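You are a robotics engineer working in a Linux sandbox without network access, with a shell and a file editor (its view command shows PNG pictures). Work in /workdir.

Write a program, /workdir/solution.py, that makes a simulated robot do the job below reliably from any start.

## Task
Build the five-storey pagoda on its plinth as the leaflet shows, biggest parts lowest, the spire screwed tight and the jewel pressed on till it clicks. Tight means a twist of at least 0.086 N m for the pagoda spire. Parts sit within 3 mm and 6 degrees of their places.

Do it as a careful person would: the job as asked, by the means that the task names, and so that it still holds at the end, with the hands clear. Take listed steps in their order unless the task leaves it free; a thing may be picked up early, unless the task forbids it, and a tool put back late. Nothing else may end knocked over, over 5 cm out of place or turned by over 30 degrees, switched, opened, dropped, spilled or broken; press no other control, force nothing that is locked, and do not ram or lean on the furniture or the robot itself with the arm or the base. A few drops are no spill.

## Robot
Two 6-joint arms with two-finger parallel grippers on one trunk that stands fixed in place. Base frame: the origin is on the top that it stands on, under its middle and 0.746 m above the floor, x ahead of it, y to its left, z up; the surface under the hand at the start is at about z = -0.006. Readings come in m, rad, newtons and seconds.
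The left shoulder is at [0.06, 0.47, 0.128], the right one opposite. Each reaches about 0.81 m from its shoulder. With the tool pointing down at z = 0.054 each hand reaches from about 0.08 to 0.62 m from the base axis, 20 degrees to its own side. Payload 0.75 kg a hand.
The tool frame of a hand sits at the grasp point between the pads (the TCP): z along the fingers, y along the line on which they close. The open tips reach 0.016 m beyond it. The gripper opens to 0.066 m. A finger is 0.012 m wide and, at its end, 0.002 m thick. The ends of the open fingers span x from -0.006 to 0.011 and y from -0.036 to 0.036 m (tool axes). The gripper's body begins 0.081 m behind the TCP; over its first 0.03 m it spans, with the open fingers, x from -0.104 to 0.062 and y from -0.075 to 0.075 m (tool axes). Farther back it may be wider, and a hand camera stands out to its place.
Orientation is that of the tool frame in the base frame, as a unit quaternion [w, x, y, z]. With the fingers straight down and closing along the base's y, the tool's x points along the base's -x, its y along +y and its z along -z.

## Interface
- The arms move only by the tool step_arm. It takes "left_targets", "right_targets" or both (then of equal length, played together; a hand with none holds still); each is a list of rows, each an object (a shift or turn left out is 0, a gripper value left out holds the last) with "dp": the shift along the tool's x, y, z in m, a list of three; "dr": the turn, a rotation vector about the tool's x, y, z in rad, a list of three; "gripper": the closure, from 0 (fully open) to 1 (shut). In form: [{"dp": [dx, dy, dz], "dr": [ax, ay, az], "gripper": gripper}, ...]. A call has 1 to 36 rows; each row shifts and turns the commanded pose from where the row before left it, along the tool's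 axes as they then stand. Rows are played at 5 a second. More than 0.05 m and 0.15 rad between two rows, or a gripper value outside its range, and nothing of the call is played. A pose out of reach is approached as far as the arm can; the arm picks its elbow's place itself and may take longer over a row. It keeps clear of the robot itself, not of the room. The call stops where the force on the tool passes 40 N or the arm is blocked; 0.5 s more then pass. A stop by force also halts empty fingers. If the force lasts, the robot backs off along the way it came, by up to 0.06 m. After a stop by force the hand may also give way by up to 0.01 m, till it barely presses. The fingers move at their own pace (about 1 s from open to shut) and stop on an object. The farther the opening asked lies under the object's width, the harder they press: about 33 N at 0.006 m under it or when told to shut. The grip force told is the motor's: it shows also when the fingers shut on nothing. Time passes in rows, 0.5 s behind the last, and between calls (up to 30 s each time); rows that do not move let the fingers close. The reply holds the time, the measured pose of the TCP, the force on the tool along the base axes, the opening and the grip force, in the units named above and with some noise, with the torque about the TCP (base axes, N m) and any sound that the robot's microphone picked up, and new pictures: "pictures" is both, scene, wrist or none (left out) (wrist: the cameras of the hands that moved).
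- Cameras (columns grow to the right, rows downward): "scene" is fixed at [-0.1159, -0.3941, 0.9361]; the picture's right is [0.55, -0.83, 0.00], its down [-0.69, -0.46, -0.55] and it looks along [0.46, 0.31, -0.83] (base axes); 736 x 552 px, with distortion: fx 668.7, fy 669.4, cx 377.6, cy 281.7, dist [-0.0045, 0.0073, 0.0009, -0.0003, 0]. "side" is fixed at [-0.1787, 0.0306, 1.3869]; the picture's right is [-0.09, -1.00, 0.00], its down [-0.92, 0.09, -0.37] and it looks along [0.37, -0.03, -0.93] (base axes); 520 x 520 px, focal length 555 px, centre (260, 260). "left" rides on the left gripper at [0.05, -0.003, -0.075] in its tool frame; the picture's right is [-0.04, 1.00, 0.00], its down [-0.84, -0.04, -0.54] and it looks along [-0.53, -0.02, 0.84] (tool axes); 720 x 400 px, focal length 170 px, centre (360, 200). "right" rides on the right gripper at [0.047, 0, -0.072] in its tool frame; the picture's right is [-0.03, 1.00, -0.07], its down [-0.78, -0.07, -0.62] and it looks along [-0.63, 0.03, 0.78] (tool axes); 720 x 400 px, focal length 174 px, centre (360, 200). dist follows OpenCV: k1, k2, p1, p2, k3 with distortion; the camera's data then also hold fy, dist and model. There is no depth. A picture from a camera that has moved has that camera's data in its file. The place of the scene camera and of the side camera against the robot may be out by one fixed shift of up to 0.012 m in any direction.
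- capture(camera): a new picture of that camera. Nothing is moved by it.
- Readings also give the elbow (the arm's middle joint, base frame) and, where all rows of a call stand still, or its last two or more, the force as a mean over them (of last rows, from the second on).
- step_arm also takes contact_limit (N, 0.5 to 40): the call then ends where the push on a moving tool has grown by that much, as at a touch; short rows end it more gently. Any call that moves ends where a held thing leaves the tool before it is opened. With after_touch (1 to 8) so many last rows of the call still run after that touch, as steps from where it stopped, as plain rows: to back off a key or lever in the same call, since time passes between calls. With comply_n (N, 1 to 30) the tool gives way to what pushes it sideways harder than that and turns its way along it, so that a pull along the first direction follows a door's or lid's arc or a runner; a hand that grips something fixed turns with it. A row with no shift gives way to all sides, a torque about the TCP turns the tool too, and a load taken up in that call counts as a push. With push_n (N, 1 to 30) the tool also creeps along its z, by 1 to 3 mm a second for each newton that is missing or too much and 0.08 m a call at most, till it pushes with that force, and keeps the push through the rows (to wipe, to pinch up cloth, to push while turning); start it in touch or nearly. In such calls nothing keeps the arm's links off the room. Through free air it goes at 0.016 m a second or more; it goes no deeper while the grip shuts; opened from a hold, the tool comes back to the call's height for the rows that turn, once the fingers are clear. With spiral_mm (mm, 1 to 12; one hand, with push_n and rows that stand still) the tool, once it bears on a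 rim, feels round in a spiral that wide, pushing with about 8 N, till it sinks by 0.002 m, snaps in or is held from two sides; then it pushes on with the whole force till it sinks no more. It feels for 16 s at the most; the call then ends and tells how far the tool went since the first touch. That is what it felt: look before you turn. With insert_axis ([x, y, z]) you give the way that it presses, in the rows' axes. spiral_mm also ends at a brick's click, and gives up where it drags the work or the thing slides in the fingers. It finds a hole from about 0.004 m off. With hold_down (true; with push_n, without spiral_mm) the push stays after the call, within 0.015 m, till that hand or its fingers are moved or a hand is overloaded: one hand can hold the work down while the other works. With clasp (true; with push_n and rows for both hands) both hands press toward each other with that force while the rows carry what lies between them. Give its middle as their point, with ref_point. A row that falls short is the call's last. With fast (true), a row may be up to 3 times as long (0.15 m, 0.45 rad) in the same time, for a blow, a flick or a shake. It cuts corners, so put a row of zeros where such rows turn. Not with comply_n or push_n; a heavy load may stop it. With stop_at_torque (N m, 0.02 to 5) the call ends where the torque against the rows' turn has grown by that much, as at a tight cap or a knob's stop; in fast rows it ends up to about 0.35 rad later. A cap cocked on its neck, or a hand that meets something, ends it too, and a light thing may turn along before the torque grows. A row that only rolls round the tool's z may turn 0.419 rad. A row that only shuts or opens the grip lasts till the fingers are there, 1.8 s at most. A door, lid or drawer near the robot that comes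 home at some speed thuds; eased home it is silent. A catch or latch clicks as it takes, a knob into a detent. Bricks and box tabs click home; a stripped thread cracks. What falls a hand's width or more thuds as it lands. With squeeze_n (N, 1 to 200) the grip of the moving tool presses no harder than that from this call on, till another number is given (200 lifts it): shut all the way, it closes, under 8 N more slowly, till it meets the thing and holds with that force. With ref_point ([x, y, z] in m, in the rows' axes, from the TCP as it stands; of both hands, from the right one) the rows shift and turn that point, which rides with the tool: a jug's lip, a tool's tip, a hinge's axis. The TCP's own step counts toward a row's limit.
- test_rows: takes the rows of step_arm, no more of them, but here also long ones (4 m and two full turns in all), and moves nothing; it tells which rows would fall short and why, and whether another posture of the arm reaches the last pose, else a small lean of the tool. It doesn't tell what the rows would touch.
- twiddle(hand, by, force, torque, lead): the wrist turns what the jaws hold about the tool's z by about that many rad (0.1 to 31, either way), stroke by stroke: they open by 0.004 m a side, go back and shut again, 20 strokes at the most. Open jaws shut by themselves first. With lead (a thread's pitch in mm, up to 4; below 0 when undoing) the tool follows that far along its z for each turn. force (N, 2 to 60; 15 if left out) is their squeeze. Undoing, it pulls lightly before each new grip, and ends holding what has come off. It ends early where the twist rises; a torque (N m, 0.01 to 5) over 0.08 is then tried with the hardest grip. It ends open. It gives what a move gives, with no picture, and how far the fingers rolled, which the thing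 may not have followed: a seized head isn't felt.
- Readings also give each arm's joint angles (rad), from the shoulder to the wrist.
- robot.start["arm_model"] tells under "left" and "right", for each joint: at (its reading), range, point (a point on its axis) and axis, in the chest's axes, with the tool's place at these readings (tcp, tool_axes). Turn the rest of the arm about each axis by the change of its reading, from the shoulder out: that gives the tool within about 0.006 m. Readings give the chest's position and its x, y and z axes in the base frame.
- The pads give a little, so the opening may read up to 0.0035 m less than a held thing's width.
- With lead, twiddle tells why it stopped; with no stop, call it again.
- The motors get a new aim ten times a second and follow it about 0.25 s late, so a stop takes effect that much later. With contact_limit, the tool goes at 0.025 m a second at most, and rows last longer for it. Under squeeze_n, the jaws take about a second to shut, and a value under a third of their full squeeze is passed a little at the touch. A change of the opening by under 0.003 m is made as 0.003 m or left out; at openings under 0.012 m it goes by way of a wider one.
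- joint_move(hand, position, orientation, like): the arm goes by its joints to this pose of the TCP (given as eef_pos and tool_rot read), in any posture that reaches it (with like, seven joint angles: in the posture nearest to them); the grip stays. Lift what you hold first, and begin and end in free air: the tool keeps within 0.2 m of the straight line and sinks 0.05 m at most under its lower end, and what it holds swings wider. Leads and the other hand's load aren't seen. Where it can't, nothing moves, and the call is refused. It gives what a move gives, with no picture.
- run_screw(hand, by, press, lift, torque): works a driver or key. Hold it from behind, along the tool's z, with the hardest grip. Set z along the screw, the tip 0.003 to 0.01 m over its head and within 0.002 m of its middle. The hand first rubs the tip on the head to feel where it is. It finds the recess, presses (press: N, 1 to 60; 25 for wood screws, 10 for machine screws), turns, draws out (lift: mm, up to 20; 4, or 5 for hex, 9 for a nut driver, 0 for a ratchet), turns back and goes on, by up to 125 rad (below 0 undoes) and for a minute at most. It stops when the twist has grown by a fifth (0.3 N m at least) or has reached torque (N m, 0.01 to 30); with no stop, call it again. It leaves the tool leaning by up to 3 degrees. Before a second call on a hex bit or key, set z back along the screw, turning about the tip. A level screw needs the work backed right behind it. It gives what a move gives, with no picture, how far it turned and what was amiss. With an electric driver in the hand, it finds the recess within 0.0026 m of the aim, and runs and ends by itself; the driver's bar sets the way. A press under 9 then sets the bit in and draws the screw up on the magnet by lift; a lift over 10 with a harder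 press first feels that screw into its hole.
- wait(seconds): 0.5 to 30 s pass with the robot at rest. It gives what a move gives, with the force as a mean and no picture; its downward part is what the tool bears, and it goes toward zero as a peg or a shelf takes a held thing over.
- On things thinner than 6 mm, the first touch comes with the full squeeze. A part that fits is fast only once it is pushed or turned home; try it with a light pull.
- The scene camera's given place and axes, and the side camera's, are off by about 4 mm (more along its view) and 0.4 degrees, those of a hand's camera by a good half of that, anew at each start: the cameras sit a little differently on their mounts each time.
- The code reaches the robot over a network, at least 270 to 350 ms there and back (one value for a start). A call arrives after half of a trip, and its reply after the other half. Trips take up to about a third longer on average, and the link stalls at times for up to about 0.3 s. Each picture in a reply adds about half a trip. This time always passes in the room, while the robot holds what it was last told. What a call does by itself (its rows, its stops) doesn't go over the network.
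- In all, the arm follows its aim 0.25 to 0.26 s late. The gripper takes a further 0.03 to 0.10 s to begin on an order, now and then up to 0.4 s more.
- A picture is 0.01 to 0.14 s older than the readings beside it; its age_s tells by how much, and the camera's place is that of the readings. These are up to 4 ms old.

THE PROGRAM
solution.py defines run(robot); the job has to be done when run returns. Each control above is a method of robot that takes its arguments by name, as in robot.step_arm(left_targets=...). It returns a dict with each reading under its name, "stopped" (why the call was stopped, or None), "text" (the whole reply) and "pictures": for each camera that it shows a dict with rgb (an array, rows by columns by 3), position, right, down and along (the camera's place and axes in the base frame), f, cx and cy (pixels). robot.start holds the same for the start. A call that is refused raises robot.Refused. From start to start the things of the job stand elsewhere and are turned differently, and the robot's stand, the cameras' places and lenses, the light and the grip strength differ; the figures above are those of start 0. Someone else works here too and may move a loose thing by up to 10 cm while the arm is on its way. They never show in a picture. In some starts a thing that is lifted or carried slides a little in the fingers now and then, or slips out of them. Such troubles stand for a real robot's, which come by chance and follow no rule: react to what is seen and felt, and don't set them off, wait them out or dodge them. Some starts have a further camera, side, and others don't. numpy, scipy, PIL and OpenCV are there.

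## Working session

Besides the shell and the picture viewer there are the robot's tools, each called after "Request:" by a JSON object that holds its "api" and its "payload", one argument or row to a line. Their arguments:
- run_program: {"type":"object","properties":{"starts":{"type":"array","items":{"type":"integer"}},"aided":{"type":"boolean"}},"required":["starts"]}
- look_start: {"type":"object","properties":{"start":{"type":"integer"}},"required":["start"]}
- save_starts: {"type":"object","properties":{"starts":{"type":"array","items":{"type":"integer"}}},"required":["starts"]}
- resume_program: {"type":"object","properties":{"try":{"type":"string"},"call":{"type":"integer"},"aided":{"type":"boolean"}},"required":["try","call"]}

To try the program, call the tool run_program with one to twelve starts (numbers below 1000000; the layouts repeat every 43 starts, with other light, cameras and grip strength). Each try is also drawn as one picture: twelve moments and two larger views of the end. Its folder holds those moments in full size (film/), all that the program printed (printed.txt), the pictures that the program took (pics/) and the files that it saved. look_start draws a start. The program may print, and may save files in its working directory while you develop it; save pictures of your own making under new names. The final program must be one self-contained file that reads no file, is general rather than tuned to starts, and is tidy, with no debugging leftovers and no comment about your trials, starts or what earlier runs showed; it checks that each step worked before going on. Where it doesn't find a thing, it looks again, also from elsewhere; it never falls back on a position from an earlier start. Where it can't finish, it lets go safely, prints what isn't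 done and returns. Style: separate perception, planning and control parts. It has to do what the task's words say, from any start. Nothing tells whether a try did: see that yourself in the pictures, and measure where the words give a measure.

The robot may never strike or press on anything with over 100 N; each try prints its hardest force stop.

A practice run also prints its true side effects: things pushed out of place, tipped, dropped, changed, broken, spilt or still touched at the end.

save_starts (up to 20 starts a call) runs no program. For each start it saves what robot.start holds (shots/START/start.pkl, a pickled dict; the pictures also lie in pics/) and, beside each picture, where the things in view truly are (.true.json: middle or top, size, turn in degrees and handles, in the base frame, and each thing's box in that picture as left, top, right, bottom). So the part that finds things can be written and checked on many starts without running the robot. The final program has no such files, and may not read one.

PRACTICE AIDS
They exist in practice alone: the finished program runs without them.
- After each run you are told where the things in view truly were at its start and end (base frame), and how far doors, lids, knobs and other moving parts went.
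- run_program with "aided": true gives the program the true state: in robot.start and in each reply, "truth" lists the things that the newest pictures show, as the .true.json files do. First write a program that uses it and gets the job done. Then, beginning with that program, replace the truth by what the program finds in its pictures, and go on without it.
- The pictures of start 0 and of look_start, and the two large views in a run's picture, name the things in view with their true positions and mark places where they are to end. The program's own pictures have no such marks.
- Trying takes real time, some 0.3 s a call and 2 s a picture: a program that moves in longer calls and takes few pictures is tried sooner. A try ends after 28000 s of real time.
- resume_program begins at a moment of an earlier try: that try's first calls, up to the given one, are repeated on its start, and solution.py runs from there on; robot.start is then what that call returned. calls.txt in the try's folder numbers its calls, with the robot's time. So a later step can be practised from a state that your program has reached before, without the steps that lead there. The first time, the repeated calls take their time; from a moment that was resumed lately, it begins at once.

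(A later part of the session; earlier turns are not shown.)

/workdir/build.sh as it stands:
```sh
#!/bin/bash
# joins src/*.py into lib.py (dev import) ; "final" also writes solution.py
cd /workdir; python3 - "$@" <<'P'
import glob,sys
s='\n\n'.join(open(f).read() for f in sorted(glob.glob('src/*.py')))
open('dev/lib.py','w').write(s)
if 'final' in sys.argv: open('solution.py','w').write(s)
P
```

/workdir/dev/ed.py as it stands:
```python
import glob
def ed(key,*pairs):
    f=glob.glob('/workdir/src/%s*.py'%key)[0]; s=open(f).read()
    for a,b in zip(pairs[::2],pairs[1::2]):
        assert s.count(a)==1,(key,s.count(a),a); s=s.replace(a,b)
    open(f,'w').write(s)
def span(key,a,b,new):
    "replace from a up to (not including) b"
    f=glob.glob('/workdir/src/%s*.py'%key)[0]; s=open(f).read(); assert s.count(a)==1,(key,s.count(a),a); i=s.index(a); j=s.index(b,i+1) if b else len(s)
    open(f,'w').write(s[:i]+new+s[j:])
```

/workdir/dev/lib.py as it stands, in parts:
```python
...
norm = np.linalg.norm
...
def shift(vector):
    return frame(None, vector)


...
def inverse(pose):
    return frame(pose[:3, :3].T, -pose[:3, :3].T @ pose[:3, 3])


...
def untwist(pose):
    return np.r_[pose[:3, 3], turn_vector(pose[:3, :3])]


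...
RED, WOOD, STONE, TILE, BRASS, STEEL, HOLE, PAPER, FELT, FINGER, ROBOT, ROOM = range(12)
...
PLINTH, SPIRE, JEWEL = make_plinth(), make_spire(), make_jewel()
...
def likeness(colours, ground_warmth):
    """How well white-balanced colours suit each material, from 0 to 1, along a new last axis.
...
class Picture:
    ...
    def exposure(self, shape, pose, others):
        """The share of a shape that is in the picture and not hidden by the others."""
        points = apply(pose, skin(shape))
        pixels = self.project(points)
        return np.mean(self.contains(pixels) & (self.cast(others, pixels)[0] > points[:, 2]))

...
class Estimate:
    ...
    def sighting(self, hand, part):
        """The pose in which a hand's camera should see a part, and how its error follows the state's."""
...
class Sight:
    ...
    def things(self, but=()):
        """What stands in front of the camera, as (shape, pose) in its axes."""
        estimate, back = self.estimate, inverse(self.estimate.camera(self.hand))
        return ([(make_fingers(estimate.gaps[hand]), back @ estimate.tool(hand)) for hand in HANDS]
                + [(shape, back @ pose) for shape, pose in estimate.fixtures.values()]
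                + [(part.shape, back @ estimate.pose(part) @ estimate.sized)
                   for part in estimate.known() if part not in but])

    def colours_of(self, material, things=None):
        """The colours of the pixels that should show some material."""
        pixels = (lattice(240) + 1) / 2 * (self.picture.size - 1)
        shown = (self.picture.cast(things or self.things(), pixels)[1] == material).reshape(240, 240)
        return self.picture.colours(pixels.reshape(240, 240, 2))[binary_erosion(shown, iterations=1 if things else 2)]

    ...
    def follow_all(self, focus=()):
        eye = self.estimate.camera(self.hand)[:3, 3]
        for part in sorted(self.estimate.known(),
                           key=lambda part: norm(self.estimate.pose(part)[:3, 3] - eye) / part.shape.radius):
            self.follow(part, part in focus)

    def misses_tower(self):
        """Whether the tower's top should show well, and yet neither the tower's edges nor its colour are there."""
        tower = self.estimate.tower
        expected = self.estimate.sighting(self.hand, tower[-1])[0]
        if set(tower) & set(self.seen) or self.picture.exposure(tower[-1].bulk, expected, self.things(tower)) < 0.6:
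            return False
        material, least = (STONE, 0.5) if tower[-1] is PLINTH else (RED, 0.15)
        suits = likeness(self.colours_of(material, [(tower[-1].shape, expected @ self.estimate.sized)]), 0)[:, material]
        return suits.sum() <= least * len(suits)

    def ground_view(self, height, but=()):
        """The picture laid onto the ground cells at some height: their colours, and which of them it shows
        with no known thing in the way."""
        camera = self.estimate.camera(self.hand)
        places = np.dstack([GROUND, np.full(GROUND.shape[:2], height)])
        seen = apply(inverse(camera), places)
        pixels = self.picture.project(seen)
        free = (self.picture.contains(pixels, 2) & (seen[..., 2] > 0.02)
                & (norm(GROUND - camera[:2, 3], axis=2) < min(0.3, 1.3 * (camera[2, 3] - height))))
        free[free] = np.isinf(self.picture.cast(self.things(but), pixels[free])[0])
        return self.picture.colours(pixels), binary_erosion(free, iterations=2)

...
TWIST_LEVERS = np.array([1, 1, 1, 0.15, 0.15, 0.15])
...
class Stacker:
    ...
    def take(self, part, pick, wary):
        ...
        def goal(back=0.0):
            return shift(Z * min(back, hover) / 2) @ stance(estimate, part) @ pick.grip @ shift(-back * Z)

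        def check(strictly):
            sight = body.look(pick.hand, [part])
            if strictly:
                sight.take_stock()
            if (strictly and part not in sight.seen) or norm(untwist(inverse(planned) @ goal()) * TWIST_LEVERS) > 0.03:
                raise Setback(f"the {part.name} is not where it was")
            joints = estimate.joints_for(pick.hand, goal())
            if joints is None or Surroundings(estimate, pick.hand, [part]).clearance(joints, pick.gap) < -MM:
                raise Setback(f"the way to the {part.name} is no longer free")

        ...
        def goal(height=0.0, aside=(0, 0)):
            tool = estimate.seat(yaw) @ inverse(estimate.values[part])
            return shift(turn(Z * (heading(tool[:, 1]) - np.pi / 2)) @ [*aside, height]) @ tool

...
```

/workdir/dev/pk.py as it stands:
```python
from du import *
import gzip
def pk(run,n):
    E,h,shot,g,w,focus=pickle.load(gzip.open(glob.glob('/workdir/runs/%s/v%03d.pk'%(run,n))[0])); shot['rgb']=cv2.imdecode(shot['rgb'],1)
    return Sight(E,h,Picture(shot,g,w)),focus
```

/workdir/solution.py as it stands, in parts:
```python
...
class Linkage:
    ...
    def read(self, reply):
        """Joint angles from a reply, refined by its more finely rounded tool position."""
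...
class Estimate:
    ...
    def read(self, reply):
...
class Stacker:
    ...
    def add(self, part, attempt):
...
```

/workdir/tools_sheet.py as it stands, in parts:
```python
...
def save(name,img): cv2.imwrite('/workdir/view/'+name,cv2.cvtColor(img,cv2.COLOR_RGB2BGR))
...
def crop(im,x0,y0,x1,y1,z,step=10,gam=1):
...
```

View /workdir/view/ends061.png

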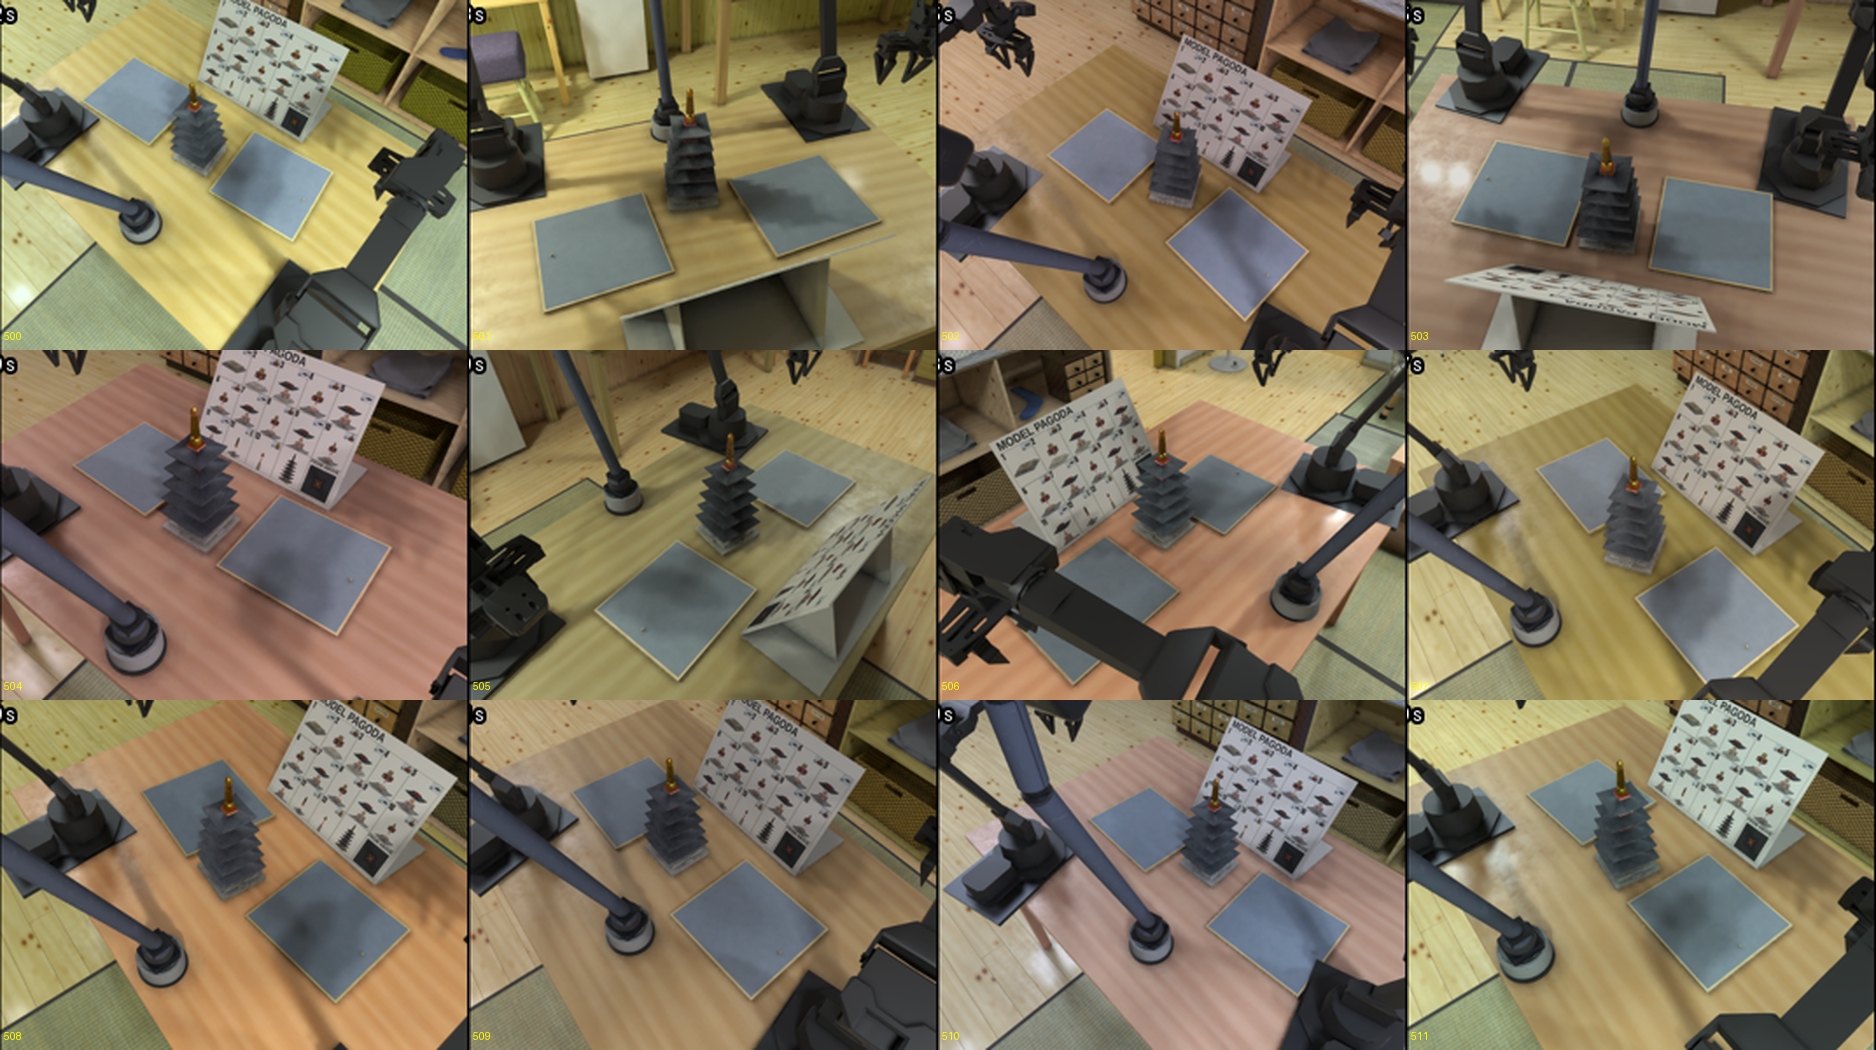

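```bash
cd /workdir && python3 - <<'E'
import ast,re,collections
s=open('solution.py').read(); t=ast.parse(s)
words=collections.Counter(re.findall(r'[A-Za-z_]\w*',s))
names=set()
for n in ast.walk(t):
    if isinstance(n,(ast.FunctionDef,ast.ClassDef)): names.add(n.name)
    if isinstance(n,(ast.Import,ast.ImportFrom)): names|={a.asname or a.name for a in n.names}
    if isinstance(n,ast.Name) and isinstance(n.ctx,ast.Store): names.add(n.id)
    if isinstance(n,ast.Attribute) and isinstance(n.ctx,ast.Store): names.add(n.attr)
print('defined once, never used:',[n for n in names if words[n]<2])
for f in ast.walk(t):
    if isinstance(f,ast.FunctionDef):
        st={n.id for n in ast.walk(f) if isinstance(n,ast.Name) and isinstance(n.ctx,ast.Store)}|{a.arg for a in f.args.args}
        ld={n.id for n in ast.walk(f) if isinstance(n,ast.Name) and isinstance(n.ctx,ast.Load)}
        u=st-ld-{'_','self'}
        if u: print('unused local',f.name,u)
print('longest',sorted(((f.end_lineno-f.lineno+1,f.name) for f in ast.walk(t) if isinstance(f,ast.FunctionDef)),reverse=True)[:4])
E
grep -nE "open\(|pickle|truth|/workdir|import (os|sys|time)|print\(|trial|TODO|debug" solution.py; awk 'length>120' solution.py | wc -l; ls runs/061_start502/pics | grep png | tail -42 | tr '\n' ' '
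```

```text
defined once, never used: []
longest [(42, 'take'), (37, 'put_on'), (32, 'fit'), (26, 'press_jewel')]
2295:            print(f"Trying to {name}: {setback}.")
2309:        print("Not done: " + "; ".join(left) + "." if left else "The pagoda is built.")
0
536_right.png 541_right.png 552_right.png 555_right.png 557_right.png 583_right.png 589_right.png 591_right.png 594_right.png 596_right.png 625_right.png 630_right.png 632_right.png 636_right.png 638_right.png 668_right.png 673_right.png 675_right.png 678_right.png 681_right.png 683_right.png 710_right.png 712_right.png 719_right.png 731_right.png 734_right.png 737_right.png 739_right.png 744_right.png 746_right.png 752_right.png 754_right.png 761_right.png 773_right.png 776_right.png 800_right.png 804_left.png 833_left.png 837_right.png 861_right.png 866_left.png 885_left.png 
```

```bash
cd /workdir && python3 - <<'E'
from PIL import Image, ImageDraw
import glob,os
fs=sorted(glob.glob('/workdir/runs/061_start502/pics/*.png'))[-42:-6]
W=Image.new('RGB',(300*6,190*6))
for i,f in enumerate(fs):
    im=Image.open(f).convert('RGB').crop((210,20,510,210)); ImageDraw.Draw(im).text((3,3),os.path.basename(f),fill=(255,255,0)); W.paste(im,(i%6*300,i//6*190))
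W.save('/workdir/view/j502.png')
E
```

```text
(no output)
```

View /workdir/view/j502.png

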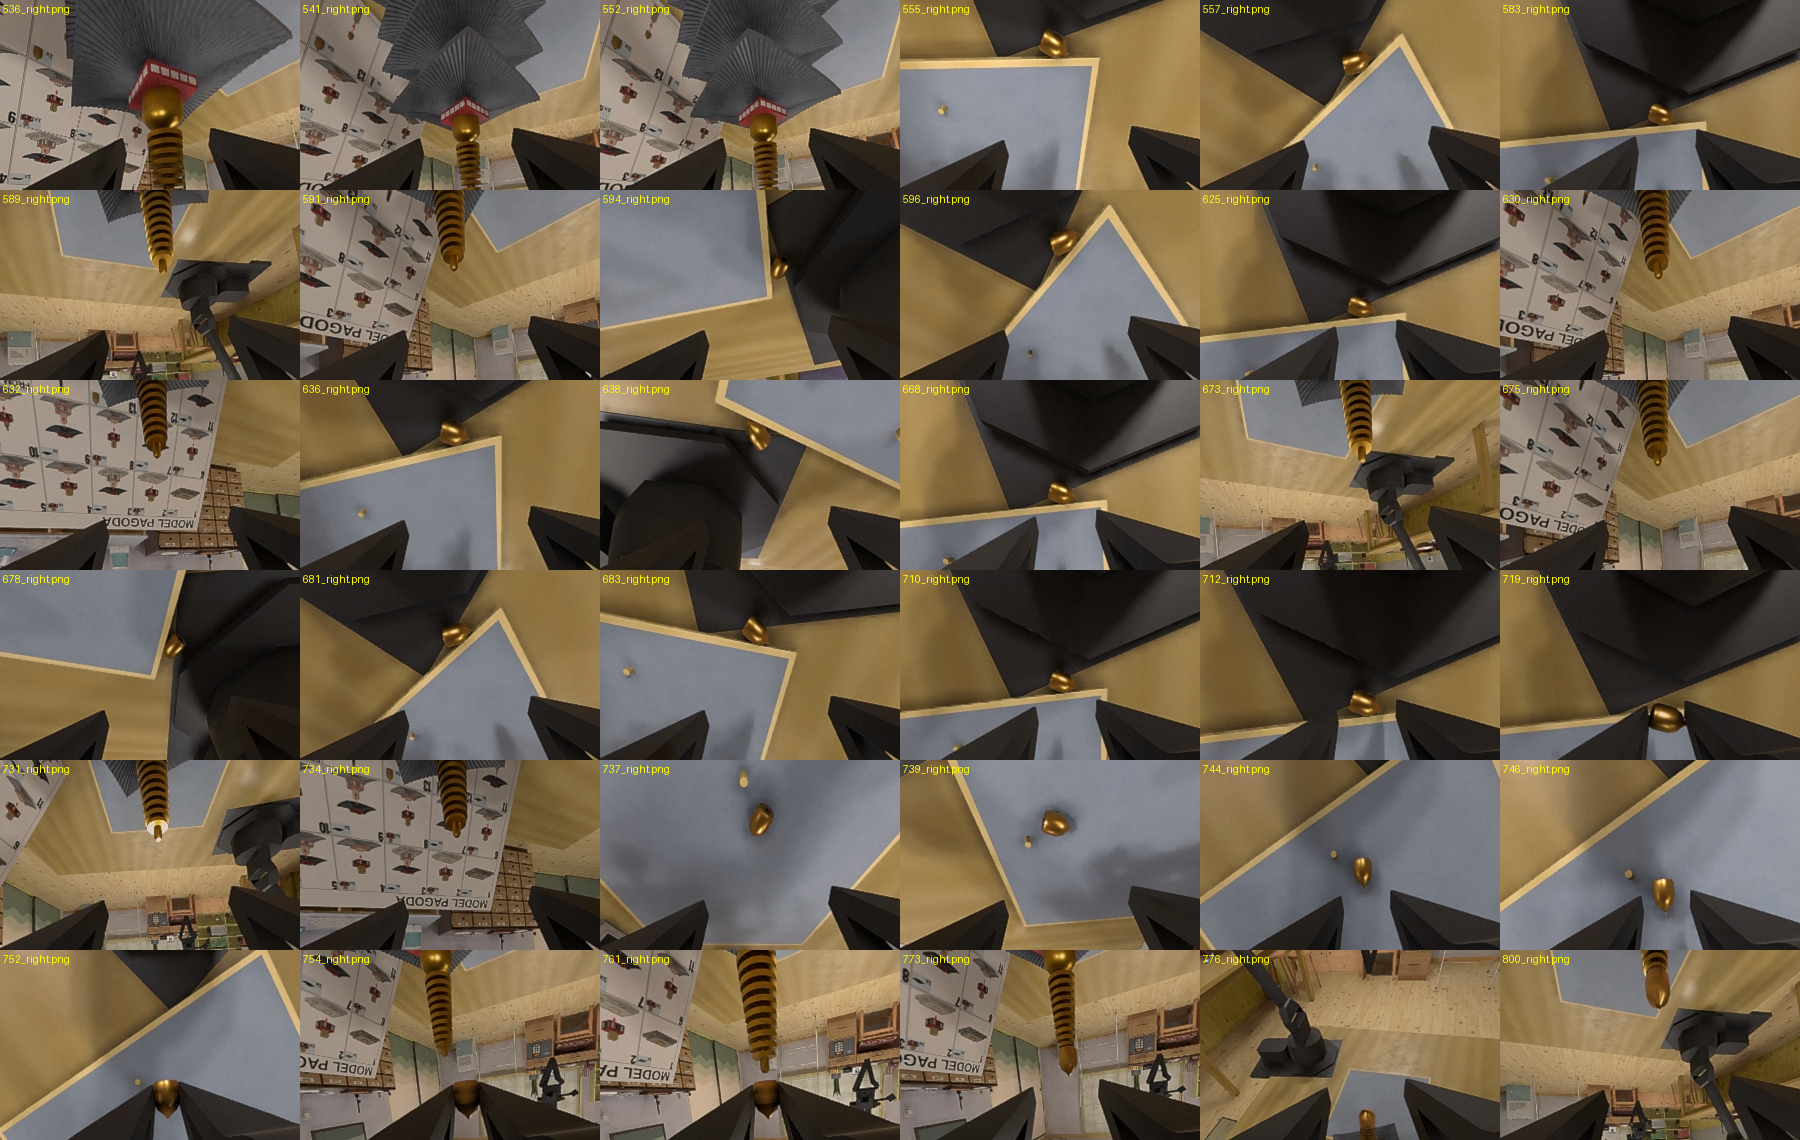

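```bash
cd /workdir && cp -r src dev/src_061 && cd dev && cat > e4.py <<'E'
from ed import *
span('35','    def misses_tower','    def ground_view','''    def shows_colour(self, part):
        """Whether a part's colour is where the part is expected, even if its outline can't be made out."""
        material, least = (BRASS, 0.5) if part.round else (STONE, 0.5) if part is PLINTH else (RED, 0.15)
        expected = self.estimate.sighting(self.hand, part)[0] @ self.estimate.sized
        suits = likeness(self.colours_of(material, [(part.shape, expected)]), self.picture.table_warmth)[:, material]
        return suits.sum() > least * len(suits)

    def misses_tower(self):
        """Whether the tower's top should show well, and yet neither the tower's edges nor its colour are there."""
        tower = self.estimate.tower
        expected = self.estimate.sighting(self.hand, tower[-1])[0]
        if set(tower) & set(self.seen) or self.picture.exposure(tower[-1].bulk, expected, self.things(tower)) < 0.6:
            return False
        return tower[-1].round or not self.shows_colour(tower[-1])

''')
ed('60','''            if (strictly and part not in sight.seen) or norm(untwist(inverse(planned) @ goal()) * TWIST_LEVERS) > 0.03:
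''','''            missing = strictly and part not in sight.seen and (wary or not (part is JEWEL and sight.shows_colour(part)))
            if missing or norm(untwist(inverse(planned) @ goal()) * TWIST_LEVERS) > 0.03:
''')
E
python3 e4.py && ../build.sh && awk 'length>120' ../src/*.py; cat > jc.py <<'E'
from pk import *
from multiprocessing import Pool
def one(d):
    run=d.split('/')[-2]; L=open(d).read().splitlines(); out=[]; armed=False
    for l in L:
        w=l.split()
        if len(w)>1 and w[1]=='pick': armed=True
        elif armed and len(w)>1 and w[1]=='look':
            armed=False
            if '| je[' not in l: continue
            try: S,fo=pk(run,int(w[0])); S.follow_all(fo)
            except Exception as e: continue
            E=S.estimate; here=bool(S.shows_colour(JEWEL)); P=E.values[JEWEL]; off=[]
            for v in X,-X,Y,-Y:
                E.values[JEWEL]=shift(v*.02)@P; off.append(bool(S.shows_colour(JEWEL)))
            out.append((JEWEL in S.seen,here,sum(off),run,w[0]))
    return out
ds=sorted(glob.glob('/workdir/runs/04[678]_*/say.txt')+glob.glob('/workdir/runs/05[679]_*/say.txt'))
with Pool(2) as P: R=sum(P.map(one,ds),[])
print('(outline seen, colour at place, colour at 4 places 2 cm off):',Counter(r[:3] for r in R)); print([r for r in R if r[:3]!=(True,True,0)])
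E
python3 jc.py
```

```text
(outline seen, colour at place, colour at 4 places 2 cm off): Counter({(True, True, 0): 99, (False, True, 0): 3, (True, True, 1): 1, (False, False, 0): 1})
[(False, True, 0, '046_start349', '975'), (True, True, 1, '046_start350', '498'), (False, True, 0, '047_start377', '587'), (False, True, 0, '059_start417', '588'), (False, False, 0, '059_start435', '488')]
```

```bash
cd /workdir && grep -E "^(48[0-9]|49[0-9]|50[0-5]) " runs/059_start435/say.txt | grep -E "je|PRINT" | cut -c1-140; cd dev && python3 - <<'E'
from ed import *
ed('35','''        """Whether the tower's top should show well, and yet neither the tower's edges nor its colour are there."""
''','''        """Whether the tower's top should show well, and yet neither the tower's edges nor its colour are there.
        For the slender spire the colour alone won't do."""
''')
E
cd .. && ./build.sh final && python3 -c "import solution; print('ok', solution.run)" && awk 'length>120' solution.py | wc -l && diff dev/final_061.py solution.py; rm -rf __pycache__
```

```text
488 look r  | je[ 14.1 -67.1   1. ] 94/90 UNSEEN
488 PRINT Trying to put the jewel on: the jewel is not where it was.
490 STEP put the jewel on 1 t 1195.6
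498 search je[0.5 2.6 2.2] 93/90 | not
501 look r ro0:7/0 pl:9/1 ro3:6/8 sp:8/0 je:9/0 | je[-0.7  3.2  0.6] 95/90
501 search je[-0.7  3.2  0.6] 95/90 | not
ok <function run at 0x7f8db4c896c0>
0
984a985,991
>     def shows_colour(self, part):
>         """Whether a part's colour is where the part is expected, even if its outline can't be made out."""
>         material, least = (BRASS, 0.5) if part.round else (STONE, 0.5) if part is PLINTH else (RED, 0.15)
>         expected = self.estimate.sighting(self.hand, part)[0] @ self.estimate.sized
>         suits = likeness(self.colours_of(material, [(part.shape, expected)]), self.picture.table_warmth)[:, material]
>         return suits.sum() > least * len(suits)
> 
986c993,994
<         """Whether the tower's top should show well, and yet neither the tower's edges nor its colour are there."""
---
>         """Whether the tower's top should show well, and yet neither the tower's edges nor its colour are there.
>         For the slender spire the colour alone won't do."""
991,993c999
<         material, least = (STONE, 0.5) if tower[-1] is PLINTH else (RED, 0.15)
<         suits = likeness(self.colours_of(material, [(tower[-1].shape, expected @ self.estimate.sized)]), 0)[:, material]
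<         return suits.sum() <= least * len(suits)
---
>         return tower[-1].round or not self.shows_colour(tower[-1])
2016c2022,2023
<             if (strictly and part not in sight.seen) or norm(untwist(inverse(planned) @ goal()) * TWIST_LEVERS) > 0.03:
---
>             missing = strictly and part not in sight.seen and (wary or not (part is JEWEL and sight.shows_colour(part)))
>             if missing or norm(untwist(inverse(planned) @ goal()) * TWIST_LEVERS) > 0.03:
```

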